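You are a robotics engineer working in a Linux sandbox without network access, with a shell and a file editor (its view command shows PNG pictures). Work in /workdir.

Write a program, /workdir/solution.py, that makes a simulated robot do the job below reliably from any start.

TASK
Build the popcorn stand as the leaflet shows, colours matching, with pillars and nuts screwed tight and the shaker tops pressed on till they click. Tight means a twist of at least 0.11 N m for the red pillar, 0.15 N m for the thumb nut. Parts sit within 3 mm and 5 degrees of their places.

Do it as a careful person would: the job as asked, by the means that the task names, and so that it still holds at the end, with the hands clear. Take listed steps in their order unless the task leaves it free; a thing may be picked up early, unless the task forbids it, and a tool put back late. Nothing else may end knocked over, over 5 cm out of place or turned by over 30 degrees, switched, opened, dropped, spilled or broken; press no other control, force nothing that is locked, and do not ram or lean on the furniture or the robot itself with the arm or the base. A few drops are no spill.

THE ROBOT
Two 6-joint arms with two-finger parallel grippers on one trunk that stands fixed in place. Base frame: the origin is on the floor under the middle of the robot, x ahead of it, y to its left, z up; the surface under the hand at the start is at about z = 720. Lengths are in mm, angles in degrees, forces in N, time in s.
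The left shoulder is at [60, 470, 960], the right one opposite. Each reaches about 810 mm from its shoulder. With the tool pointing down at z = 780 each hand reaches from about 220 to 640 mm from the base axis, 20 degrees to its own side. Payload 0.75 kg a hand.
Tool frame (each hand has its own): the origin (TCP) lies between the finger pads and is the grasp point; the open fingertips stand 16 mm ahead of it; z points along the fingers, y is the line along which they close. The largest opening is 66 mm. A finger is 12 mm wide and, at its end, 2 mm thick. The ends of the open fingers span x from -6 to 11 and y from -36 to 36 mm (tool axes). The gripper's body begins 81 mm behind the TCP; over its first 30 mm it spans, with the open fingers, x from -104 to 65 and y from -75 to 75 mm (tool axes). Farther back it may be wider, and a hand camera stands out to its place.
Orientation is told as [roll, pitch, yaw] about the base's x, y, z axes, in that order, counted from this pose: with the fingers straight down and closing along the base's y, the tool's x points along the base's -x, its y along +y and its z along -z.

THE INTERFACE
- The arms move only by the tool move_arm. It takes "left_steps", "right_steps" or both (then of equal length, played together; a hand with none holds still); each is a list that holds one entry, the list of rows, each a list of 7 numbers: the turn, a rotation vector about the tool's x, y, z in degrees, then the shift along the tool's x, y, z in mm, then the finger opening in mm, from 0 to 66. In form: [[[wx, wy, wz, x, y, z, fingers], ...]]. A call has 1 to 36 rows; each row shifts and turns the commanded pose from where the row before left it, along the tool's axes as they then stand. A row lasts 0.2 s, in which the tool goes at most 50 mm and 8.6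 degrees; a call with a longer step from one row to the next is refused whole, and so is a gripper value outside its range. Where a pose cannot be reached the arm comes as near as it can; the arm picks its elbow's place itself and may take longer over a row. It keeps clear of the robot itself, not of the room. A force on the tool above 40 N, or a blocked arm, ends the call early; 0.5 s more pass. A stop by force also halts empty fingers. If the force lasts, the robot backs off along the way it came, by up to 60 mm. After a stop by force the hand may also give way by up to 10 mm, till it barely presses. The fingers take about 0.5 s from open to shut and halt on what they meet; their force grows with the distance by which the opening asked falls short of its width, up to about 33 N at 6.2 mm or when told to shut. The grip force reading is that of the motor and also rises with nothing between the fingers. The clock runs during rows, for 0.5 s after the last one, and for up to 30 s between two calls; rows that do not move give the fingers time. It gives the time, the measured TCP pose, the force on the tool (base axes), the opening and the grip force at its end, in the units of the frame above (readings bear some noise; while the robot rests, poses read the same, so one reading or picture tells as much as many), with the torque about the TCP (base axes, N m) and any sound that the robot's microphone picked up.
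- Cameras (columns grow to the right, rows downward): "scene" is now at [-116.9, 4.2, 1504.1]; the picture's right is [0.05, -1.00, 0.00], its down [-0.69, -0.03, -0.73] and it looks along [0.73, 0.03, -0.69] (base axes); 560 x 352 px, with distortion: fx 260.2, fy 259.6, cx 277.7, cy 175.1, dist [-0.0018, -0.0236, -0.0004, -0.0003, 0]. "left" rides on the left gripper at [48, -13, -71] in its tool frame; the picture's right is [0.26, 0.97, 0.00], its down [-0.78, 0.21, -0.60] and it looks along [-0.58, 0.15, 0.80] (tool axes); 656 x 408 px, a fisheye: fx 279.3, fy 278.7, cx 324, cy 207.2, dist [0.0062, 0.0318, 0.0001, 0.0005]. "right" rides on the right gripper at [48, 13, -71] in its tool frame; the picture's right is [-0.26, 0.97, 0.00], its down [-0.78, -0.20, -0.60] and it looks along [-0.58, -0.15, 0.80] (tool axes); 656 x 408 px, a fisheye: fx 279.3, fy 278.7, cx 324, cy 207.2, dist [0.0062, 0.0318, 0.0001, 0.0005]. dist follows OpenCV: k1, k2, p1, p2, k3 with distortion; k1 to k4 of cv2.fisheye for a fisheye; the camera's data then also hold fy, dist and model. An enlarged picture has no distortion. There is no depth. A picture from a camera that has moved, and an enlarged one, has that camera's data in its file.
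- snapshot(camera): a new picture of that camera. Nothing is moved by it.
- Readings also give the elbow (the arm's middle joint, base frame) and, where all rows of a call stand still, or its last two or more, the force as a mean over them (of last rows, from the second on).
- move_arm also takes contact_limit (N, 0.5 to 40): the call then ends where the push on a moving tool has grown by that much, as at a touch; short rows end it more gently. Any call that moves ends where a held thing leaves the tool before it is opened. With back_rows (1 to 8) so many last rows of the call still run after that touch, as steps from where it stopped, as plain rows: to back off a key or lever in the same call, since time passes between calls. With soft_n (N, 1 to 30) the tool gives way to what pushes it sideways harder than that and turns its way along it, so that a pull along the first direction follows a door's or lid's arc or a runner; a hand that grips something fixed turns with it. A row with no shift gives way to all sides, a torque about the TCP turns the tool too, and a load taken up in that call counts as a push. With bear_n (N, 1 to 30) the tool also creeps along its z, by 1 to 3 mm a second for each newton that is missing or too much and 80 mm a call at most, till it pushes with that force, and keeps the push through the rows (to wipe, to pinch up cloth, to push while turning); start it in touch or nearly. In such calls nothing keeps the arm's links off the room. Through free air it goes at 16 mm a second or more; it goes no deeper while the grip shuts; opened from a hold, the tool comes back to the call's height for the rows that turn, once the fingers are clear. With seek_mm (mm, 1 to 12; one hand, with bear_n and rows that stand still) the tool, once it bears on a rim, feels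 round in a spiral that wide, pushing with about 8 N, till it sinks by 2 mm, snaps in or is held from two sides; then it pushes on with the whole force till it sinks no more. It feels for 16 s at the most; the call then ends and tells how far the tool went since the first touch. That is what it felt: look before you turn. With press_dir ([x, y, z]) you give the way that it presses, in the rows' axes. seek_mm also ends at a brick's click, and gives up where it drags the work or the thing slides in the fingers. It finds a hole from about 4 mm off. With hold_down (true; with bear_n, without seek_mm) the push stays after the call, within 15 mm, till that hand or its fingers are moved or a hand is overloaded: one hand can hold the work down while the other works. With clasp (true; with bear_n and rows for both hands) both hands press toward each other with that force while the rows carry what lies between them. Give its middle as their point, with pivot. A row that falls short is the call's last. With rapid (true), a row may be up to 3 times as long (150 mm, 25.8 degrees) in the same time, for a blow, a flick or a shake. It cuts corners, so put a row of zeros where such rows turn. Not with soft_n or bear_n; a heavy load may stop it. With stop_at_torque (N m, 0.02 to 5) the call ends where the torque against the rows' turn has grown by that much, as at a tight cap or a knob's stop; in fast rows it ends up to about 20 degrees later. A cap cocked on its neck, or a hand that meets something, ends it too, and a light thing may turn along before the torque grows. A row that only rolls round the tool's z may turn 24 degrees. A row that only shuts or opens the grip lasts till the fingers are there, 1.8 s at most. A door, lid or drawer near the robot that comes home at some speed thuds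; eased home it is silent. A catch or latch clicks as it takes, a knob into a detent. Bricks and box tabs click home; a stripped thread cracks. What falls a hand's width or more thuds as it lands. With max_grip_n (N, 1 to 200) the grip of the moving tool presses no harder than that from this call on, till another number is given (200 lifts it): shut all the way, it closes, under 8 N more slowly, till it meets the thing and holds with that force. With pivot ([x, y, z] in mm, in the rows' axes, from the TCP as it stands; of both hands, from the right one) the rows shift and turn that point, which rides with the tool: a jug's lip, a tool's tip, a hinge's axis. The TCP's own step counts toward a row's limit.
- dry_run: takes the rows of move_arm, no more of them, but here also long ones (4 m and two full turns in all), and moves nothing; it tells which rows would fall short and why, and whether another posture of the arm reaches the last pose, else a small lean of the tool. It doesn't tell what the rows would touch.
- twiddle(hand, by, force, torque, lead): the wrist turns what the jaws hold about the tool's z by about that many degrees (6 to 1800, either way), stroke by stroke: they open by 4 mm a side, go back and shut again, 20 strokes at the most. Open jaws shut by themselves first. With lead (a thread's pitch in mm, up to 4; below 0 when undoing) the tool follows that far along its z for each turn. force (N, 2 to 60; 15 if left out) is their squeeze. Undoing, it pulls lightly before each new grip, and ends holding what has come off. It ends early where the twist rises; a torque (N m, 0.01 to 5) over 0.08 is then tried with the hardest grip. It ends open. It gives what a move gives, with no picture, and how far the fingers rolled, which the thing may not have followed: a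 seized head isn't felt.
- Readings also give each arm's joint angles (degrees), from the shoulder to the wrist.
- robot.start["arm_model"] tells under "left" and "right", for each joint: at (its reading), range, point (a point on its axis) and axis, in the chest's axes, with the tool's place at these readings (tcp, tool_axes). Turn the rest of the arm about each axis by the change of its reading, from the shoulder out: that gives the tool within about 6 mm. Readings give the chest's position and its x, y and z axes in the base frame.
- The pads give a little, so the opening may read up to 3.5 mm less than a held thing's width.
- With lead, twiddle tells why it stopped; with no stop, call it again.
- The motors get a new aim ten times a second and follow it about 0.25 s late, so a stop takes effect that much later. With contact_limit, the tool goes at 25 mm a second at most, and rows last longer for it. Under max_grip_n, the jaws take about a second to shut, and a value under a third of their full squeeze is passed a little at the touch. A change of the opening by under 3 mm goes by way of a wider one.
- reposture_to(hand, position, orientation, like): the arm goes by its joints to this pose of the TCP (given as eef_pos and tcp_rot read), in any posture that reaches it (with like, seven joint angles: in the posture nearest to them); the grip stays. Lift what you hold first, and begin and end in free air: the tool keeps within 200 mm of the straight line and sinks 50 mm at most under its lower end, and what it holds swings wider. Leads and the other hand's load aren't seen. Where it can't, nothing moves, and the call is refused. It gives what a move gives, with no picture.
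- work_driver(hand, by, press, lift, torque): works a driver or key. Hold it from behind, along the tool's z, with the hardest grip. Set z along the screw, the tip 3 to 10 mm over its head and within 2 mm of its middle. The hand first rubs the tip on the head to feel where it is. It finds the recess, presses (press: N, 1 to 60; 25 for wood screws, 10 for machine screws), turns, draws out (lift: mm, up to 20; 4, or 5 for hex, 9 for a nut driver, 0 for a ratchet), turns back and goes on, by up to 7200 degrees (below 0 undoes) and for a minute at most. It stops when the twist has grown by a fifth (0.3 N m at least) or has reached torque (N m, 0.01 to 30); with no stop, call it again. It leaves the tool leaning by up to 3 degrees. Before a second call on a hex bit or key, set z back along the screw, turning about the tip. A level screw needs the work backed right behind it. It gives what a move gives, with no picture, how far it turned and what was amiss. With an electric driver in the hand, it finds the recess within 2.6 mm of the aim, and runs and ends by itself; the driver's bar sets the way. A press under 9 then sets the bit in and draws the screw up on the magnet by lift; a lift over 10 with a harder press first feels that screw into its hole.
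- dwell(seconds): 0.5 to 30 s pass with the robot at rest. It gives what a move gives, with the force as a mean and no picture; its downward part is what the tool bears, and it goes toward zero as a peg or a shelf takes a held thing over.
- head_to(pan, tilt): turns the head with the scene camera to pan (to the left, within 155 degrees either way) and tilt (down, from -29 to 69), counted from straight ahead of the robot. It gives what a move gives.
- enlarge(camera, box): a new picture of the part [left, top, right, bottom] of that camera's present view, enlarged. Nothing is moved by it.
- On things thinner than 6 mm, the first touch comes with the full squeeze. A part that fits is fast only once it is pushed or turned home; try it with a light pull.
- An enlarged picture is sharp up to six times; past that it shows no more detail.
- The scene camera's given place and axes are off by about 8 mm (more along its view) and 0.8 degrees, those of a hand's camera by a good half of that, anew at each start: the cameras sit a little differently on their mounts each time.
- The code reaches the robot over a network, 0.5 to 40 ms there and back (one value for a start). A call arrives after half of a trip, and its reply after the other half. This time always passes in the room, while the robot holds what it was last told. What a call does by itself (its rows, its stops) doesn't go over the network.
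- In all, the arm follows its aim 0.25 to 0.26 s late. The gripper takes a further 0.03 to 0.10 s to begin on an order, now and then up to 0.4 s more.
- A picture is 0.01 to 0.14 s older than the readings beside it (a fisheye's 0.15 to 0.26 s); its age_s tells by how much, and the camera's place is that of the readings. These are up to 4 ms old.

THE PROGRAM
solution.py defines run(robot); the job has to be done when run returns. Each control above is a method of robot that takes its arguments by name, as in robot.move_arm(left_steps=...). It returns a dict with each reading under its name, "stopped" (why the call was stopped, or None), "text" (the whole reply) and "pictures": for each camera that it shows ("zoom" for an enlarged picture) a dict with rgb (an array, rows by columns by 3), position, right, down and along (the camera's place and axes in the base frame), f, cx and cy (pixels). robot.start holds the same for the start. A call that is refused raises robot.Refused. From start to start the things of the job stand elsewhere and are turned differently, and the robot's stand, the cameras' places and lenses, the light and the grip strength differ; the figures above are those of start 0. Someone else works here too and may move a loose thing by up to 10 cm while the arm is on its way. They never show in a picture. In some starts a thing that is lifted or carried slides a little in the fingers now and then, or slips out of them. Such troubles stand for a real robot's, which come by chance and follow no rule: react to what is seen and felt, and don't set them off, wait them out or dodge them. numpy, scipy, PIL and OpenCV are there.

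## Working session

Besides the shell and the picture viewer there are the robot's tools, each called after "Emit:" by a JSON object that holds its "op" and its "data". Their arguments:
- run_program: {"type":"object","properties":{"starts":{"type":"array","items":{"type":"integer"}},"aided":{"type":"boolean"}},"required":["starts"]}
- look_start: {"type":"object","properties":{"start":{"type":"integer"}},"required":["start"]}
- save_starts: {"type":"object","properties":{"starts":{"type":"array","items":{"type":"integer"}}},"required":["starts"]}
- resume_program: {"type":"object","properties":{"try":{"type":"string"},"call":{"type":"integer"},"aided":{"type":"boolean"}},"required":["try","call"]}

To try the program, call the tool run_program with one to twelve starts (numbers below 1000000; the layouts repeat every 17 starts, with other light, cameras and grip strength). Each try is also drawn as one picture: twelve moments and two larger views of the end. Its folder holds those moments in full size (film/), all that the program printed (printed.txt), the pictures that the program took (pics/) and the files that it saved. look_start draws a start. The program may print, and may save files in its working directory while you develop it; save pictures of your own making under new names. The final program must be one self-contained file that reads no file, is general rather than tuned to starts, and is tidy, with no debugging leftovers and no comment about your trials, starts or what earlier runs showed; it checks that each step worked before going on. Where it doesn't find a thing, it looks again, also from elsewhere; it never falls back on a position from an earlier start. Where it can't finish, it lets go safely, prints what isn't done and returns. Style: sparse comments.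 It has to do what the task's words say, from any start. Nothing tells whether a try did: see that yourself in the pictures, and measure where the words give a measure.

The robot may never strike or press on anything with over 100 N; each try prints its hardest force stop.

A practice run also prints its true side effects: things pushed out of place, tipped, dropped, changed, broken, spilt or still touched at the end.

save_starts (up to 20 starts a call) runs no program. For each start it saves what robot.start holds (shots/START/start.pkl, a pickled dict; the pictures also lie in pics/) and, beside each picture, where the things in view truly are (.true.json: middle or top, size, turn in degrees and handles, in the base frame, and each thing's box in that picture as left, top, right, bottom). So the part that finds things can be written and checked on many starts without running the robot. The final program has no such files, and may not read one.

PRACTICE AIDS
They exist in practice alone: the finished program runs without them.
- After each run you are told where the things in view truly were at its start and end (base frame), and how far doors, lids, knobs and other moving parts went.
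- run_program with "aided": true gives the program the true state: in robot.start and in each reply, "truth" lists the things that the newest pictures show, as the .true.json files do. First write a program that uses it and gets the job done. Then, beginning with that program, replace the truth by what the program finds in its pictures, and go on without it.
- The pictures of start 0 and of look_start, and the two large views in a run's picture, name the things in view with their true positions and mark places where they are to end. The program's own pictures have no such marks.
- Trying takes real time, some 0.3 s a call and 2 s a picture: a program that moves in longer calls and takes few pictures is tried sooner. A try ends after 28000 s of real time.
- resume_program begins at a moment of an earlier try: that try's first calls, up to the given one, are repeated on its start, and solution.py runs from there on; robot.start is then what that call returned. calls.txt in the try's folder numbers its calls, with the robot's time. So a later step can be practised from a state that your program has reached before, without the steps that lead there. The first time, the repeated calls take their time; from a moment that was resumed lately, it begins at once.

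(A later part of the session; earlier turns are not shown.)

```bash
cd /workdir && cat src/f_build.py
```

```text
# ---------------------------------------------------------------- building

ATTEMPTS, PATIENCE = 10, 3600
STIFF = 0.09
WORK_ZONE = Block(-160, -130, 0, 160, 100, 100)


class Builder(Handler):
    """Carries out the leaflet's steps."""

    def __init__(self, robot):
        super().__init__(robot)
        self.takers = {name: getattr(self, seat.side) for name, seat in SEATS.items()}
        self.fast, self.unproven = set(), {}
        self.cleared, self.pressed = Counter(), Counter()
        self.pans, self.nudge = cycle((0, -6, 6)), 0.0

    def get_bearings(self):
        """Finds the large things, and calibrates the arms and cameras on the base."""
        self.things, self.pan, self.scene_error = Known(), next(self.pans), np.zeros(6)
        top = self.survey()
        base, score = find_plate(top, Thing('base', BASE, TABLE * Z), range(0, 360, 4),
                                 (290, -260), (660, 200))
        log('   found base', base.p, heading(base.R[:, 0]), score)
        if score < SEEN:
            raise Setback('the base is nowhere to be seen')
        self.note(base, *find_fixtures(top))
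        shots = []
        for arm in self.arms:
            for q in self.varied_views(arm, base.middle, 9):
                self.go(arm, q, 60)
                view = self.look(arm)
                shots.append((arm, arm.raw, view))
        base, error, scores = calibrate(self.arms, shots, top, base)
        log_calibration(self, shots, top, base, scores)
        if np.median(scores.reshape(2, -1), axis=1).min() < 0.55:
            for arm in self.arms:
                arm.correct(np.zeros(18))
            raise Setback('the cameras could not be calibrated')
        self.scene_error = error
        self.note(base, *find_fixtures(top))
        self.sure.add('base')

    def take_stock(self):
        """Finds the loose parts, and gives each stud the pillar and the nut nearer to it."""
        self.catch_up()
        for kind in ('pillar', 'nut'):
            pair = [self.things.pop(name) for name in list(self.things) if name.endswith(kind)]
            for side, thing in zip(STUDS, sorted(pair, key=lambda thing: -thing.p[1])):
                thing.name = f'{side} {kind}'
                self.note(thing)

    def place_base(self, slack=1.0):
        """Slides the base to where both arms reach it, clearing its way first."""
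        self.astray -= self.begun
        while self.astray:
            self.locate(self.astray.pop())
        for _ in range(30):
            self.locate('base')
            path = self.base_path()
            zone = Thing('zone', WORK_ZONE, path[-1].p, path[-1].R)
            there = (norm(path[0].p - path[-1].p) < 12 * slack
                     and between(path[0].R[:, 0], path[-1].R[:, 0]) < 3 * slack)
            self.keep_out = [zone] if there else [zone, *path[:2:-2]]
            blockers = [thing for thing in self.loose(self.due if there else None)
                        if self.cleared[thing.name] < 3
                        and min(pose.distance(thing.cloud).min() for pose in self.keep_out) < 16]
            if blockers:
                name = min(blockers, key=lambda thing: thing.middle[0]).name
                self.cleared[name] += 1
                self.shift(name, self.takers[name])
            elif there:
                return
            elif all(map(self.parked, self.arms)):
                self.drag(path)
            else:
                self.catch_up()
        raise Setback('the base does not come to its place')

    def drag(self, path):
        """Slides the base along as much of the path as one grip allows."""
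        way, count = self.way_to_drag(path)
        log('  drag', way.arm.side, count, 'of', len(path))
        arm = way.arm
        self.grip(way)
        q = np.array([arm.inverse(*tool_pose(arm.held, pose.p, pose.R)) for pose in path[1:count]])
        going, ahead = arm.follow(q, free=False), 0
        for _ in range(2):
            ahead = ahead + np.clip(0.7 * (q[-1] - arm.q), -4, 4)
            going = going and arm.follow([q[-1] + ahead], free=False)
        self.release(arm)

    def sight(self, view, name):
        """A part's seat as it shows in a picture."""
        base, score = self.refit([view], self.things['base'], (3, 3, 1, 0.3, 0.3, 1), 250,
                                 pivot=self.seat(name).p)
        if score < 0.3:
            self.sure.discard('base')
            raise Setback('the stand is no longer where it was')
        self.note(base)
        level, guide = self.things['base'], self.things[SEATS[name].guide]
        seat = self.seat(name).within(guide.p, guide.R)
        guide = guide.within(level.p, level.R).moved(base.p, base.R)
        found, score = self.refit([view], guide, (1, 1, 0.5, 0.2, 0.2, 0.3), 0,
                                  pivot=guide.place(seat.p))
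        guide = found if score > 0.55 else guide
        return seat.moved(guide.p, guide.R)

    def aim(self, arm, name):
        """The pose of the tool in which the part that it holds is on its seat."""
        view = self.look(arm)
        self.check_hold(arm, view)
        if isinstance(arm.held.shape, Round) and arm.held.tilt < 166:
            raise Setback(f'the {name} has swung round in the fingers')
        seat, R = self.sight(view, name), arm.R @ arm.held.R
        turn = seat.R if isinstance(seat.shape, Plate) else swing(R[:, 2], seat.R[:, 2]) @ R
        return tool_pose(arm.held, seat.p, turn)

    def insert(self, arm, name):
        """Brings the held part over its seat and tries until it goes on or in."""
        shape, (_, _, _, entry, rest) = arm.held.shape, SEATS[name]
        way = self.way_to_mount(arm, arm.grasp._replace(held=arm.held), self.seat(name))
        if not way:
            raise Setback(f'the {name} cannot be mounted as it is held')
        p, R = tool_pose(arm.held, way.thing.p, way.thing.R)
        self.go(arm, arm.inverse(p + (entry + 22) * Z, R))
        self.begun.add(name)
        arm.heard = ''
        p, R = self.aim(arm, name)
        # The sign, seen nearly edge on, seems farther back in the hand than it is.
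        bias, scatter = (0.9 * Y, vec(0.2, -0.75, 0)) if shape is SIGN else (0, vec(0.4, 0.4, 0))
        drop = entry if shape is RACK else min(entry - rest, 10)
        for attempt in range(20):
            arm.slide(p + (entry + 4) * Z, R, 6)
            p, R = self.aim(arm, name)
            spiral = rz(137.5 * attempt)[:, 1] * np.sqrt(attempt) * (attempt % 3 > 0)
            p = p + self.things['base'].R @ (bias + scatter * spiral)
            log('  insert', name, attempt, p)
            arm.settle(p + (entry + 2) * Z, R, 1.2 if shape is TUB else 0.5, arm.held.p, 1,
                       0.2 if shape is RACK else 1)
            left = arm.lower(p + (entry - drop - 2) * Z, R, push=9 if shape is TOP else 4) - 2
            if left < min(drop / 2, 4):
                return
        raise Setback(f'the {name} does not go into its place')

    def push_home(self, arm, name):
        shape, left = arm.held.shape, (arm.held.moved(arm.p, arm.R).p - self.seat(name).p)[2]
        arm.lower(arm.p - (left + 4) * Z, arm.R, 2.5 if shape is SIGN else 4, 4)
        if shape is TOP:
            arm.press(16)
            self.pressed[name] += 1
            if self.pressed[name] > 3 and not arm.clicked():
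                self.unproven[name] = 'no click was heard'
            self.work_free(arm)
        if shape is not TOP or arm.clicked() or name in self.unproven:
            self.fast.add(name)
        self.release(arm, snug(arm.grasp).opening)

    def work_free(self, arm):
        """Opens and nearly shuts the fingers until the top does not cling to either."""
        top = arm.held.moved(arm.p, arm.R)
        for _ in range(5):
            arm.let_go(snug(arm.grasp).opening)
            found, score = self.refit([self.look(arm)], top, (1.5, 3, 1.5, 2, 2, 0), frame=arm.R)
            if score > 0.5 and abs((found.middle - arm.p) @ arm.R[:, 1]) < 3.7:
                return
            arm.fingers(2 * TOP.radius + 1)

    def straighten(self, arm):
        """Nudges the sign, which has play in its slot, upright between nearly shut fingers."""
        seat = self.seat('sign')
        self.nudge -= np.sign(seat.local(self.things['sign'].middle)[2])
        way = self.way_back(arm, seat, 5)
        p, R = tool_pose(way.grasp.held, seat.p, seat.R)
        self.note(seat)
        arm.opening = OPEN
        self.go(arm, arm.inverse(p + 45 * Z, R))
        arm.slide(p + 3 * Z, R)
        seat = self.sight(self.look(arm), 'sign')
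        arm.fingers(20)
        arm.settle(*tool_pose(way.grasp.held, seat.place(self.nudge * Z), seat.R), 0.5, 12 * Z)
        for opening in (14, 10, 6, 6, 12, OPEN):
            arm.fingers(opening)
        self.withdraw(arm)

    def stroke(self, arm):
        """Turns the part in the fingers as far as the wrist goes; tells whether it grew stiff."""
        turn = max(135 - arm.q[5], 10)
        if not arm.roll(turn, turn / 360, 14, stop_at_torque=STIFF) and 'torque' not in arm.stopped:
            raise Setback(arm.stopped)
        return bool(arm.stopped)

    def tighten(self, arm, shape):
        """Turns on in small steps, till well past the torque asked for; tells if that was felt."""
        start, twists, most = arm.p, [0, 0, 0], 0
        for _ in range(18 if shape is NUT else 9):
            if not arm.roll(5) or norm(arm.p - start) > 9:
                break
            twists.append(arm.twist())
            most = max(most, np.mean(twists[-4:]) / TIGHT[shape])
            if most > 2.4:
                break
        log('  stroke', np.int32(vec(*twists[3:]) * 100), 'T', round(most, 1))
        return most > 1.45

    def regrip(self, arm, part, deeper=0.0):
        """Lets go, turns back, and shuts the fingers centred on the part; gives the part."""
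        seat, base = self.seat(part.name), self.things['base']
        height = seat.p[2] + WAISTS[part.shape][0][0] + 10
        arm.let_go(snug(arm.grasp).opening)
        R = swing(arm.R[:, 2], -Z) @ arm.R @ rz(-135 - arm.q[5])
        arm.roll(-135 - arm.q[5], arm.p[2] - height)
        part = seat.at(vec(*arm.p[:2], max(part.p[2] - 0.75, seat.p[2])))
        view = self.look(arm)
        fits = [self.refit([view], part, (shift, shift, 1, 0.5, 0.5, 0), 200) for shift in (1, 3)]
        part, score = max(fits, key=lambda found: found[1])
        if score < 0.35:
            raise Setback(f'the {part.name} is not between the fingers')
        self.note(base.at(base.p + part.p - seat.p))
        arm.settle(vec(*part.p[:2], height - deeper), R, 0.8, height=0.6 if deeper else 1, turn=5)
        arm.fingers(0)
        return part

    def screw(self, arm, name):
        """Turns the held part until it is stiff, then with a deeper grip until it proves tight."""
        part, tight, proofs = arm.held.moved(arm.p, arm.R), False, 0
        arm.held = None
        self.note(self.seat(name))
        self.sure.discard('base')
        for _ in range(20):
            if self.stroke(arm):
                part = self.regrip(arm, part, min(4.5 + proofs / 2, 5.5))
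                tight, proofs = self.tighten(arm, part.shape), proofs + 1
            if tight or proofs == 6:
                break
            part = self.regrip(arm, part)
        else:
            raise Setback(f'the {name} does not grow tight')
        if not tight:
            self.unproven[name] = 'the fingers slipped before it proved tight'
        self.fast.add(name)
        arm.let_go(snug(arm.grasp).opening)
        self.withdraw(arm)

    def on_seat(self, view, name):
        """A part as it is seen on or near its seat, or None; its offset and its lean."""
        seat = self.sight(view, name)
        spread, pivot = (1.5, 1.5, 1.5, 0.7, 0.7, 0.5), None
        if seat.shape is RACK:
            spread = 1.5, 1.5, 1.5, 3, 3, 0.5
        elif seat.shape is SIGN:
            spread, pivot = (0.3, 0.3, 0.5, 0.5, 3, 0.5), seat.p + 14 * Z
        found, score = self.refit([view], seat, spread, pivot=pivot)
        if score < 0.7:
            high = seat.at(seat.p + min(SEATS[name].entry, 14) / 2 * Z)
            other, better = self.refit([view], high, (2, 2, 4, 5, 5, 1))
            found, score = (other, better) if better > score + 0.1 else (found, score)
        score *= may_be(found, view) if seat.shape in (TOP, PILLAR, SIGN) else 1
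        # A top is too low to show a lean.
        lean = between(found.R[:, 2], seat.R[:, 2]) * (seat.shape is not TOP)
        offset = found.middle - seat.middle
        log('  on seat', name, round(score, 2), offset, lean.round(1))
        return found if score > 0.45 else None, offset, lean

    def glances(self, arm, seat):
        """Yields a picture from where the hand is, if that will do, and then from other sides."""
        if seat.shape is SIGN:
            yield from self.look_at(arm, seat.middle, 3, 190, axis=seat.aspect)
            return
        if norm(arm.p - seat.middle) < 150:
            yield self.look(arm)
        yield from self.look_at(arm, seat.middle, 2, 190, 25)

    def confirm(self, arm, name):
        """Makes sure that a part is in its place; tells whether it is also home and fast."""
        seat, seen = self.seat(name), None
        spare = 0 if name in self.fast else SEATS[name].rest + 2
        within = 6 if name in self.fast and seat.shape is TOP else 3.5
        self.note(seat)
        if name in self.fast and seat.shape in TIGHT:
            return True
        for view in self.glances(arm, seat):
            found, offset, lean = self.on_seat(view, name)
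            off = max(norm(offset[:2]), abs(offset[2]) - spare)
            if found and off < within and lean < 3 + spare:
                return name in self.fast
            if found and isinstance(seat.shape, Plate) and offset[2] < 2.5 and lean < 9:
                self.note(found if seat.shape is SIGN else seat)
                return seat.shape is RACK
            seen = found or seen
        self.lose(rested(seat, TABLE))
        if seat.shape is TOP:
            self.confirm(arm, SEATS[name].guide)
        for names in (self.begun, self.fast, self.mounted):
            names.discard(name)
        self.note(*filter(None, [seen]))
        raise Setback(f'the {name} is not in its place')

    def ways_to_mount(self, arm, seat, widest=OPEN):
        return filter(None, (self.way_to_mount(arm, grasp, seat)
                             for grasp in grasps(seat, True) if grasp.width < widest))

    def way_back(self, arm, seat, widest=OPEN):
        """A way to hold a part that is in its place."""
        for way in self.ways_to_mount(arm, seat, widest):
            return way
        raise Setback(f'the place of the {seat.name} cannot be reached')

    def mount(self, name):
        if SEATS[name].guide not in ('base', *self.mounted):
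            self.mount(SEATS[name].guide)
        self.due, arm = name, self.takers[name]
        self.place_base(3.3)
        if not any(self.ways_to_mount(arm, self.seat(name))):
            self.place_base()
        seat = self.seat(name)
        if name not in self.begun or not self.confirm(arm, name):
            if name not in self.begun:
                self.fetch(name, seat)
                self.insert(arm, name)
            elif seat.shape is not SIGN or name not in self.fast:
                self.grip(self.way_back(arm, self.seat(name)))
            if arm.held:
                (self.screw if seat.shape in TIGHT else self.push_home)(arm, name)
            else:
                self.straighten(arm)
            if not self.confirm(arm, name):
                raise Setback(f'the {name} is not home and fast')
        self.mounted.add(name)
        self.sure.add(name)

    def review(self):
        """Looks the stand over and takes back the parts that no longer seem to be in place."""
        doubtful = {name for name in self.mounted if self.things[name].shape not in (RACK, *TIGHT)}
        middle = self.locate('base').middle + 50 * Z
        for view in self.look_at(self.right, middle, 3, 240, 10, self.seat('sign').aspect):
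            for name in sorted(doubtful):
                found, offset, lean = self.on_seat(view, name)
                placed = norm(offset) < 3.5 and lean < 3 if name == 'sign' else norm(offset) < 8
                if found and placed:
                    doubtful.remove(name)
            if not doubtful:
                break
        log('  doubtful', doubtful)
        self.mounted -= doubtful

    def recover(self):
        """Frees the hands after a setback, and doubts where things are."""
        self.sure, self.fresh = self.sure & self.mounted | self.fresh, set()
        for arm in self.arms:
            if arm.held and not self.still_holds(arm):
                self.lose(rested(arm.held.moved(arm.p, arm.R), TABLE))
                self.astray.add(arm.held.name)
                arm.held = None
            if arm.held:
                self.begun.discard(arm.held.name)
                if arm.p[2] < TABLE + 200:
                    self.lift(arm)
                self.set_aside(arm, self.takers[arm.held.name])
            elif arm.opening < OPEN and not self.parked(arm):
                arm.let_go(max(arm.opening, arm.width + 12))
                self.withdraw(arm)
            arm.adrift = True

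    def persist(self, step, *arguments):
        for attempt in range(ATTEMPTS):
            try:
                if attempt:
                    self.recover()
                log_step(self, step.__name__, *arguments)
                return step(*arguments)
            except (Setback, self.robot.Refused) as setback:
                log_setback(self, setback)
                late = max(arm.clock for arm in self.arms) > PATIENCE
                if attempt == ATTEMPTS - 1 or attempt > 1 and late:
                    raise

    def build(self):
        self.persist(self.get_bearings)
        self.persist(self.take_stock)
        self.persist(self.place_base)
        self.mount_all()
        self.persist(self.review)
        self.mount_all()

    def retire(self):
        """Puts down whatever is held and takes both hands clear."""
        if any(arm.opening == 0 for arm in self.arms):
            self.recover()
        for arm in self.arms:
            self.park(arm)

    def mount_all(self):
        for name in SEATS:
            if name not in self.mounted:
                self.persist(self.mount, name)


def run(robot):
    builder = Builder(robot)
    try:
        builder.build()
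    except (Setback, robot.Refused) as setback:
        missing = ', '.join(name for name in SEATS if name not in builder.mounted)
        print(f'Stopped because {setback}. Not mounted: {missing}.')
    for name, doubt in builder.unproven.items():
        print(f'The {name} is in its place, but {doubt}.')
    with suppress(Setback, robot.Refused):
        builder.persist(builder.retire)
```

```bash
cd /workdir && cat src/c_vision.py
```

```text
# ------------------------------------------------------------------ vision

def sample(image, uv):
    flat = np.float32(uv).reshape(-1, 2)
    padded = np.resize(flat, (len(flat) // 512 + 1, 512, 2))
    values = cv2.remap(image, padded, None, cv2.INTER_LINEAR).reshape(-1, *image.shape[2:])
    return values[:len(flat)].reshape(*uv.shape[:-1], *image.shape[2:])


def blur(image, sigma):
    return cv2.GaussianBlur(image, (0, 0), sigma)


class Camera:
    """A picture and the place that it was taken from."""

    def __init__(self, picture, eye, R):
        self.eye, self.R, self.rgb = eye, R, picture['rgb']
        self.size = vec(*self.rgb.shape[1::-1])
        self.focus = vec(picture['f'], picture.get('fy', picture['f']))
        self.centre = vec(picture['cx'], picture['cy'])
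        self.fisheye = picture['dist'] if picture.get('model') == 'fisheye' else None

    def project(self, P, eye=None, R=None):
        d = (P - (self.eye if eye is None else eye)) @ (self.R if R is None else R)
        if self.fisheye is None:
            return d[..., :2] / np.maximum(d[..., 2:], 1) * self.focus + self.centre
        r = np.hypot(d[..., :1], d[..., 1:2]) + 1e-9
        a = np.arctan2(r, d[..., 2:])
        bent = a * np.polyval([*self.fisheye[::-1], 1], np.minimum(a * a, 2))
        return d[..., :2] * (bent / r) * self.focus + self.centre


class View(Camera):
    """A picture made ready for fits; channels are log brightness and two colour ratios."""

    def __init__(self, picture, eye, R, hidden=None):
        super().__init__(picture, eye, R)
        mix = np.array([[1 / 3, 1 / 3, 1 / 3], [2.5, -2.5, 0], [0, -1.5, 1.5]])
        self.image = cv2.transform(np.log(blur(np.float32(self.rgb), 0.7) + 8), mix)
        self.mask = np.ones_like(self.image[..., 0]) if hidden is None else np.float32(~hidden)
        if self.fisheye is not None:
            v, u = np.indices(self.mask.shape, sparse=True)
            self.mask *= np.hypot(u - self.centre[0], v - self.centre[1]) < 1.13 * self.focus[0]
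        self.mask[[0, -1]] = self.mask[:, [0, -1]] = 0
        self.mask = cv2.erode(self.mask, np.ones((5, 5)))
        flow = 0
        for channel in cv2.split(blur(self.image, 0.8)):
            gx, gy = (cv2.Sobel(channel, -1, *d) / 8 for d in ((1, 0), (0, 1)))
            flow += cv2.merge([gx * gx - gy * gy, 2 * gx * gy])
        self.faint = 0.008 + 1.5 * np.sqrt(np.median(norm(flow)[self.mask > 0]))
        self.flow = np.float32(flow / (norm(flow)[..., None] + self.faint ** 2))

    def normals(self, points, ways):
        uv = self.project(points)
        along = unit(self.project(points + 0.1 * ways) - uv)
        return uv, along[..., ::-1] * [1, -1]

    def cover(self, points):
        """Leaves the convex hull of these points out of all fits."""
        hull = cv2.convexHull(np.int32(self.project(points)))
        cv2.fillConvexPoly(self.mask, hull, 0)
        cv2.polylines(self.mask, [hull], True, 0, 9)

    @lru_cache(maxsize=6)
    def field(self, sigma):
        return blur(self.flow * self.mask[..., None], sigma)

    def scale(self, P):
        """Roughly the pixels per mm at P."""
        return self.focus[0] / (norm(P - self.eye) if self.fisheye is not None
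                                else (P - self.eye) @ self.R[:, 2])

    def agreement(self, sigma, points, ways, moved):
        """How well edges run along an outline, for each moved copy of its points."""
        n = self.normals(points, ways)[1]
        doubled = np.float32(np.c_[n[:, 0] ** 2 - n[:, 1] ** 2, 2 * n[:, 0] * n[:, 1]])
        flow = sample(self.field(sigma), self.project(moved))
        return flow.reshape(len(moved), -1) @ doubled.ravel()

    def match(self, points, ways, reach):
        """Finds an edge across each outline point: points, pixels, normals, weights."""
        shown = sample(self.mask, self.project(points)) > 0.99
        points = points[shown]
        uv, n = self.normals(points, ways[shown])
        steps = np.arange(-reach - 1, reach + 1.01, 0.5)
        across = uv[:, None] + n[:, None] * steps[:, None]
        along = n[:, None, ::-1] * [1.5, -1.5]
        strip = sum(sample(self.image, across + k * along) for k in (-1, 0, 1)) / 3
        G = norm(strip[:, 2:] - strip[:, :-2])
        a, b, c, steps = G[:, :-2], G[:, 1:-1], G[:, 2:], steps[2:-2]
        doubled = np.c_[n[:, 0] ** 2 - n[:, 1] ** 2, 2 * n[:, 0] * n[:, 1]]
        aligned = (unit(sample(self.flow, across[:, 2:-2])) * doubled[:, None]).sum(2)
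        strength = b * b / (b * b + self.faint ** 2) * ramp(aligned, 0.2, 0.8)
        strength *= (b >= a) & (b > c) & (sample(self.mask, across[:, 2:-2]) > 0.99)
        liked = strength * b ** 0.3 * np.exp(-0.5 * (steps / reach) ** 2)
        best = np.arange(len(points)), liked.argmax(1)
        bend = np.minimum(a[best] - 2 * b[best] + c[best], -1e-9)
        offset = steps[best[1]] + 0.25 * np.clip((a[best] - c[best]) / bend, -1, 1)
        return points, uv + n * offset[:, None], n, strength[best]

    @cached_property
    def cast(self):
        """The camera's colour cast, judged by the table top."""
        return np.median(self.image[self.mask > 0], 0) - [0, 0.2, -0.27]

    @cached_property
    def colours(self):
        """How much each pixel looks red, yellow, blue or like varnished wood."""
        red = (self.image[..., 1] - float(self.cast[1])) / 2.5
        blue = (self.image[..., 2] - float(self.cast[2])) / 1.5
        maps = {'red': ramp(red, 0.25, 0.5) * ramp(red + 1.5 * blue, 0, 0.2),
                'yellow': ramp(-blue - 0.5 * red, 0.4, 0.6) * ramp(-blue - 2 * red, -0.05, 0.15),
                'blue': ramp(blue - red, 0.14, 0.34) * ramp(blue, 0.04, 0.14),
                'wood': ramp(red, 0.14, 0.28) * ramp(-blue - red, -0.2, -0.05)}
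        maps['wood'] *= 1 - maps['yellow']
        return {name: np.multiply(image, self.mask, out=image) for name, image in maps.items()}


def overhead(cameras):
    """Blends pictures taken from one place into a view straight down, a pixel a mm."""
    (x0, y0), (x1, y1) = AREA[0] - [50, 100], AREA[1] + [130, 50]
    eye, height, strips = cameras[0].eye, TABLE + 15, []
    for xs in np.array_split(np.arange(x1, x0, -1), 20):
        P = grid(xs, np.arange(y1, y0, -1), [height]).reshape(len(xs), -1, 3)
        rgb, total = 0, 1e-9
        for camera in cameras:
            uv = camera.project(P)
            weight = np.maximum(np.minimum(uv, camera.size - 1 - uv), 0).prod(2, keepdims=True)
            rgb, total = rgb + sample(camera.rgb, uv) * weight, total + weight
        strips.append(np.uint8(rgb / total + 0.5))
    picture = {'rgb': np.vstack(strips), 'f': eye[2] - height, 'cx': y1 - eye[1], 'cy': x1 - eye[0]}
    return View(picture, eye, np.c_[-Y, -X, -Z], hidden=~picture['rgb'].any(2))


def adjust(misses, weights, x, spread, scale):
    """Robust least squares for parameters that are 0 within `spread` beforehand."""
    for _ in range(2):
        r = misses(x)
        J = np.array([misses(x + step) - r for step in 1e-3 * np.eye(len(x))]).T / 1e-3
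        change = np.zeros(len(x))
        for _ in range(5):
            w = weights / (1 + ((r + J @ change) / scale) ** 2)
            change = -np.linalg.solve(J.T @ (w[:, None] * J) + np.diag(spread ** -2.0),
                                      J.T @ (w * r) + x / spread ** 2)
        x = x + change
    return x


def off_edge(view, found, P=None, eye=None, R=None):
    points, pixels, normals, _ = found
    return ((view.project(points if P is None else P, eye, R) - pixels) * normals).sum(1)


def likeness(thing, views, others=()):
    """The share of a thing's visible outline that lies on edges in the pictures."""
    good = count = 0
    for view in views:
        found = view.match(*thing.outline(view.eye, others), 2)
        slack = max(1.0, 0.5 * view.scale(thing.middle))
        good += (found[3] * ramp(-abs(off_edge(view, found)) / slack, -1.5, -0.75)).sum()
        count += len(found[0])
    return good / max(count, 25)


def fit(thing, views, spread, others=(), frame=np.eye(3), pivot=None, tries=400):
    """Fits a thing's outline to pictures.

    `spread` tells how far it may shift along and turn about the axes of `frame`.
    Gives the fitted thing and its likeness.
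    """
    spread = np.maximum(vec(*spread), 1e-3)
    pivot = thing.middle if pivot is None else pivot

    def turned(x):
        return rot(x[..., 3:] @ frame.T)

    def moved(P, x):
        shift = pivot + x[..., :3] @ frame.T
        return (P - pivot) @ np.swapaxes(turned(x), -1, -2) + shift[..., None, :]

    def posed(x):
        return thing.at(moved(thing.p[None], x)[0], turned(x) @ thing.R)

    x = np.zeros(6)
    outlines = [thing.outline(view.eye, others) for view in views]
    if tries:
        outlines = [(P[::len(P) // 100 + 1], T[::len(P) // 100 + 1]) for P, T in outlines]
        random, scatter = np.random.default_rng(0), np.diag(spread ** 2)
        for sigma, rounds in ((3, (4, 2, 1)), (1.5, (1, 1, 1, 1))):
            for more in rounds:
                xs = x + random.standard_normal((more * tries, 6)) @ np.linalg.cholesky(scatter).T
                score = sum(view.agreement(sigma, P, T, moved(P, xs))
                            for view, (P, T) in zip(views, outlines))
                best = xs[np.argsort(0.05 * norm(xs / spread) ** 2 - score)[:20]]
                x, scatter = best[0], (best - best[0]).T @ (best - best[0]) / 20
    for reach in (4, 3, 2, 1.5):
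        now = posed(x)
        found = [view.match(*now.outline(view.eye, others), reach) for view in views]
        before = [thing.place(now.local(f[0])) for f in found]

        def misses(x):
            return np.concatenate([off_edge(view, f, moved(P, x))
                                   for view, f, P in zip(views, found, before)])
        x = adjust(misses, np.concatenate([f[3] for f in found]), x, spread, reach / 4)
    return posed(x), likeness(posed(x), views, others)


def clearest(views, thing, count, others=()):
    """The pictures that show a thing largest and most nearly whole."""
    def worth(view):
        return sample(view.mask, view.project(thing.cloud)).mean() ** 2 * view.scale(thing.middle)
    views = [view for view in sorted(views, key=worth)[::-1][:count + 2] if worth(view) > 0.2]
    if others:
        views.sort(key=lambda view: -worth(view) * shown(thing, view, others))
    return views[:count]


def shown(thing, view, others):
    points = thing.outline(view.eye, others)[0]
    return sample(view.mask, view.project(points)).sum() / len(thing.outline(view.eye)[0])


def scan(views, poses, places, sigma, keep, tints=None):
    """The likeliest few of all the poses, each with its middle tried over all places."""
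    hits, tiles = [], np.floor(places[:, :2] / (35 * sigma)) @ [1000, 1]
    for tile in np.unique(tiles):
        here = places[tiles == tile]
        shifts = (here - here.mean(0))[:, None]
        moved = [pose.at(pose.p + here.mean(0) - pose.middle * [1, 1, 0]) for pose in poses]
        used = clearest(views, moved[0], 3)
        for pose in moved:
            score = np.zeros(len(here))
            for view in used:
                P, T = pose.outline(view.eye)
                P, T = P[::len(P) // 100 + 1], T[::len(P) // 100 + 1]
                score += view.agreement(sigma, P, T, P + shifts) / len(P) / len(used)
                if tints:
                    score += 0.3 * painted(pose, view, tints[view], shifts) / len(used)
            hits.append((score.max(), pose.at(pose.p + shifts[score.argmax(), 0])))
    best = []
    for _, pose in sorted(hits, key=lambda hit: -hit[0]):
        if len(best) < keep and all(norm(pose.cloud - b.cloud).max() > 10 * sigma for b in best):
            best.append(pose)
    return best


def painted(thing, view, tint, shifts=0, unseen=0):
    """How much of a round thing's paint shows that colour; `unseen` if none is in view."""
    pixels = view.project(thing.place(thing.shape.paint) + shifts)
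    facing = thing.shape.facing(thing.local(view.eye))
    share = sample(tint, pixels) @ facing / (0.3 if thing.shape is TUB else 0.5)
    return np.minimum((share + unseen) / (sample(view.mask, pixels) @ facing + 1), 1)


def may_be(thing, view):
    """How well a picture agrees with a round thing's colour, or shows a plate's face."""
    if not isinstance(thing.shape, Round):
        return ramp(abs(unit(view.eye - thing.middle) @ thing.R[:, 2]), 0.15, 0.33)
    own = min(2 * painted(thing, view, view.colours[thing.colour], unseen=1), 1)
    if thing.shape not in (TUB, SHAKER):
        return own
    return max(own, 0.75 - sum(painted(thing, view, view.colours[colour])
                               for colour in POCKETS if colour != thing.colour))


def borrowed(thing, view, known):
    """The share of a nut's outline that runs along edges of plates, which look much like it."""
    if thing.shape is not NUT:
        return 0
    edges = [other.place(raised(other.shape.points, z)) for other in known
             if isinstance(other.shape, Plate) for z in (other.shape.bottom, other.shape.top)]
    pixels = view.project(thing.outline(view.eye)[0])
    apart = norm(pixels[:, None] - view.project(np.vstack(edges))).min(1)
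    return (apart < 3 * view.scale(thing.middle)).mean()


def rested(thing, floor):
    return thing.at(thing.p + Z * (floor - thing.cloud[:, 2].min()))


def unsunk(thing, known):
    return rested(thing, max(floor_under(thing.cloud, known).min(), thing.cloud[:, 2].min()))


def levelled(plate):
    return plate.at(vec(*plate.p[:2], TABLE), rz(heading(plate.R[:, 0])))


def lying(shape, yaw):
    """The turn of a round thing on its side, with its top toward `yaw`."""
    (r0, z0), (r1, z1) = shape.profile[:2]
    return rz(yaw) @ ry(heading(vec(r1 - r0, z1 - z0)))


def find_plate(view, thing, yaws, low, high):
    places = grid(*map(np.arange, low, high, (5, 5)), [0])
    poses = [thing.at(thing.p, rz(yaw) @ thing.R) for yaw in yaws]
    fits = [fit(pose, [view], (4, 4, 0.5, 0, 0, 2), tries=100)[0]
            for pose in scan([view], poses, places, 3, 6)]
    fits = [fit(pose, [view], (4, 4, 4, 0.5, 0.5, 1), tries=0) for pose in fits]
    return max(fits, key=lambda f: f[1])


def find_flat(views, thing, known, area):
    """Looks for a flat part that is turned about as it was, or else lies any way round."""
    places = grid(*map(np.arange, *area, (4, 4)), [0])
    best = thing, 0
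    kept = [thing.at(thing.p, rz(yaw) @ thing.R) for yaw in range(-40, 41, 4)]
    fallen = [rested(thing.at(thing.p, rz(yaw)), TABLE + 4) for yaw in range(0, 360, 5)]
    for poses in (kept, fallen):
        for pose in scan(views[:1], poses, places, 3, 4) if best[1] < 0.5 else ():
            found, score = fit(pose, views, (4, 4, 4, 1, 1, 2), known, tries=100)
            score *= max(may_be(found, view) for view in views)
            if score > best[1] and shown(found, views[0], known) > 0.5:
                best = found, score
    return best


def find_round(views, thing, known, area=AREA):
    """Looks for a round part, standing or lying, that is none of the known things."""
    places = grid(*map(np.arange, *area, (2, 2)), [0])
    places[:, 2] = floor_under(places, known)
    tints, lit = {}, False
    for view in views:
        tint = tints[view] = view.colours[thing.colour].copy()
        for other in known:
            if other.colour == thing.colour and (other.middle - view.eye) @ view.R[:, 2] > 0:
                cv2.fillConvexPoly(tint, cv2.convexHull(np.int32(view.project(other.cloud))), 0)
        middles = view.project(places + Z * min(thing.shape.top / 2, 30))
        lit |= sample(blur(tint, 10), middles) > 0.04
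    places = places[lit]
    for other in known:
        places = places[other.distance(places + 12 * Z) > 2]
    best = thing, 0
    for turns, odds in (([np.eye(3)], 1), (lying(thing.shape, np.arange(0, 360, 12)), 0.8)):
        poses = [rested(thing.at(thing.p, R), 0) for R in turns]
        for pose in scan(views, poses, places, 1.5, 4, tints):
            for floor in floors_near(pose, known):
                sight = pose.middle - views[0].eye
                guess = pose.at(pose.p + sight * (rested(pose, floor).p - pose.p)[2] / sight[2])
                found, score = fit(guess, views, leeway(pose, known, 3), known, tries=80)
                colour = max(painted(found, view, tints[view]) for view in views)
                share = max(shown(found, view, known) for view in views)
                sunk = (floor_under(found.cloud, known) - found.cloud[:, 2] > 4).mean()
                score -= max(min(borrowed(found, view, known) for view in views) - 0.2, 0)
                score *= odds * min(1.5 * colour, 1) * min(2 * share, 1) * (1 - sunk)
                free = all(other.distance(found.middle) > 3
                           and norm(other.middle - found.middle) > 12 for other in known)
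                if score > best[1] and free:
                    best = found, score
        if best[1] > 0.7:
            break
    return best


def floors_near(thing, known):
    ring = raised(circle(0, 0, thing.shape.radius + 3, 12), 0)
    return np.unique(floor_under(thing.middle + ring, known))


def leeway(thing, known, shift):
    """How far a part at rest may be from where it is thought to be."""
    if isinstance(thing.shape, Plate):
        return shift, shift, 1.5, 1, 3 if thing.tilt > 45 else 1, 2
    lean = 1 if len(floors_near(thing, known)) == 1 else 14 if thing.shape.top < 30 else 4
    return shift, shift, 1.5, lean, lean, 5 if thing.tilt > 10 else 0


def floor_under(P, known):
    """The height of the table, or of the board, base or rack, under these points."""
    floor = np.full(P.shape[:-1], TABLE)
    for other in known:
        if (shape := other.shape) in (BOARD, BASE, RACK):
            level = other.p[2] if shape is RACK else TABLE
            x, y, _ = np.moveaxis(other.local(P * [1, 1, 0] + level * Z), -1, 0)
            for figure, height in ((shape.whole, shape.floor), (shape.holed, shape.top)):
                if height:
                    floor = np.maximum(floor, (figure.distance(x, y) < 0) * (level + height))
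    return floor


def hand_view(arm, picture):
    view = View(picture, *arm.camera(arm.raw, arm.errors))
    if arm.cast is not None:
        view.cast = arm.cast
    for side in (-1, 1):
        for z in range(16, -64, -10):
            view.cover(finger(vec(z + 1, z - 10), arm.width, side) @ arm.R.T + arm.p)
    return view


ARM_ERRORS = vec(1.5, 1.5, 1.5, 3, 3, 3, 4, 4, 5, 0.4, 0.4, 0.3, 5, 5, 5, 0.8, 0.8, 0.01)


def calibrate(arms, shots, top, base):
    """Fits the errors of both arms and of the scene camera to their pictures of the base.

    Gives the base, the scene camera's error and the likeness in each hand picture.
    """
    spread = np.r_[ARM_ERRORS, ARM_ERRORS, 8, 8, 8, 0.8, 0.8, 0.8, 30, 30, 0.1, 0.01, 0.01, 3]
    views, told = [view for _, _, view in shots] + [top], (top.eye, top.R)
    level = levelled(base)

    def cameras(x):
        hands = [arm.camera(raw, x[18 * arms.index(arm):][:18]) for arm, raw, _ in shots]
        return hands + [(told[0] + x[36:39], rot(x[39:42]) @ told[1])]

    def placed(x):
        return level.at(level.p + x[42:45], rot(x[45:]) @ level.R)

    x = np.zeros(48)
    for doubt, scales in ((3.5, (40, 15, 6, 2, 1)), (1, (4, 2, 1)), (0, (0.5,)), (0, (0.4,))):
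        seen = [fit(base, [view], doubt * vec(4, 4, 4, 1, 1, 1), pivot=view.eye, tries=200)
                if doubt else (base, likeness(base, [view])) for view in views[:-1]] + [(base, 1)]
        found = [view.match(*pose.outline(view.eye), 2) for view, (pose, _) in zip(views, seen)]
        points = [pose.local(f[0]) for f, (pose, _) in zip(found, seen)]
        weights = np.concatenate([f[3] * score ** 4 for f, (_, score) in zip(found, seen)])

        def misses(x):
            now = placed(x)
            return np.concatenate([off_edge(view, f, now.place(P), *camera)
                                   for view, f, P, camera in zip(views, found, points, cameras(x))])
        for scale in scales:
            x = adjust(misses, weights / max(scale, 1) ** 2, x, spread, scale)
        for view, camera in zip(views, cameras(x)):
            view.eye, view.R = camera
        base = placed(x)
        log('   calib', vec(*[s for _, s in seen]))
    for arm, errors in zip(arms, x[:36].reshape(2, 18)):
        arm.correct(errors)
        arm.cast = np.median([view.cast for owner, _, view in shots if owner is arm], 0)
        log('   errors', errors)
    log('   scene', x[36:42])
    return base, x[36:42], vec(*[likeness(base, [view]) for view in views[:-1]])


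def round_parts():
    parts = [Thing(f'{colour} {name}', shape, colour=colour) for name, shape in
             (('tub', TUB), ('shaker', SHAKER), ('top', TOP)) for colour in POCKETS]
    return parts + [Thing(f'{side} {name}', shape, colour=colour) for name, shape, colour in
                    (('pillar', PILLAR, 'red'), ('nut', NUT, 'wood')) for side in STUDS]


def find_fixtures(view):
    """Finds the rack and the sign, the two boards and the leaflet."""
    def find(name, shape, height, lean, low, high):
        thing, score = find_plate(view, Thing(name, shape, Z * (TABLE + height), rx(lean)),
                                  range(-102, -77, 4), low, high)
        log('   found', name, thing.p.round(), round(heading(thing.R[:, 0]), 1), round(score, 2))
        if score < 0.3 and shape is not SIGN:
            raise Setback(f'the {name} is nowhere to be seen')
        return thing
    rack = find('rack', RACK, 25, 0, (420, 60), (700, 440))
    left = fit(Thing('left board', BOARD, vec(*rack.p[:2], TABLE), rz(heading(rack.R[:, 0]))),
               [view], (3, 3, 0, 0, 0, 1), [rack], tries=50)[0]
    sign = find('sign', SIGN, 9, 90, left.p[:2] + [70, -50], left.p[:2] + [150, 50])
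    right = find('right board', BOARD, 0, 0, (450, -520), (660, -180))
    middle = (left.p[1] + right.p[1]) / 2
    leaflet = find('leaflet', LEAFLET, 0, 64, (720, middle - 20), (850, middle + 20))
    sign.colour, rack.colour = 'red', 'wood'
    holder = Thing('holder', Block(-30, -10, 0, 30, 10, 16), sign.p, rz(heading(sign.R[:, 0])))
    ribs = Thing('ribs', Block(-36, -50, 9, 36, 50, 20), left.p, left.R)
    prop = Thing('prop', Block(-210, 30, 0, 210, 200, 60), leaflet.p, rz(heading(leaflet.R[:, 0])))
    wall = Thing('wall', Block(-500, -100, 0, 1500, 0, 2000), Y * (middle - TABLE_WIDTH / 2 + 10))
    return [rack, sign, left, right, leaflet, holder, ribs, prop, wall,
            Thing('table', Block(100, -1000, 0, 1000, 1000, TABLE)),
            Thing('trunk', Block(-300, -600, 0, 175, 600, 830))]
```

```bash
cd /workdir && export OMP_NUM_THREADS=1 && python build.py final && python lint.py; wc -l solution.py; grep -n "log\b\|log_\|log(\|open(\|pickle\|print(" solution.py; cp solution.py final_050.py; sed -n 1,60p solution.py
```

```text
long lines []
2168 lines
unused def run
unused global run
2168 solution.py
672:    """A picture made ready for fits; channels are log brightness and two colour ratios."""
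677:        self.image = cv2.transform(np.log(blur(np.float32(self.rgb), 0.7) + 8), mix)
2164:        print(f'Stopped because {setback}. Not mounted: {missing}.')
2166:        print(f'The {name} is in its place, but {doubt}.')
"""Builds the popcorn stand with two arms.

Lengths are in mm and angles in degrees, in the robot's base frame.
"""
from collections import Counter, namedtuple
from contextlib import suppress
from functools import cached_property, lru_cache
from itertools import combinations, cycle, product

import cv2
import numpy as np
from scipy.spatial.transform import Rotation

X, Y, Z = np.eye(3)
DOWN = np.diag([-1.0, 1.0, -1.0])


class Setback(Exception):
    """A step did not work this time."""


# ---------------------------------------------------------------- geometry

def vec(*values):
    return np.array(values, float)


def norm(v):
    return np.linalg.norm(v, axis=-1)


def unit(v):
    return v / (norm(v)[..., None] + 1e-12)


def rot(v):
    return Rotation.from_rotvec(v, degrees=True).as_matrix()


def rotvec(R):
    return Rotation.from_matrix(R).as_rotvec(degrees=True)


def about(i, j, angle):
    a = np.radians(angle)
    R = np.zeros(np.shape(a) + (3, 3))
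    R[..., 3 - i - j, 3 - i - j] = 1
    R[..., i, i] = R[..., j, j] = np.cos(a)
    R[..., j, i] = np.sin(a)
    R[..., i, j] = -R[..., j, i]
    return R


def rx(angle):
    return about(1, 2, angle)


def ry(angle):
    return about(2, 0, angle)
```

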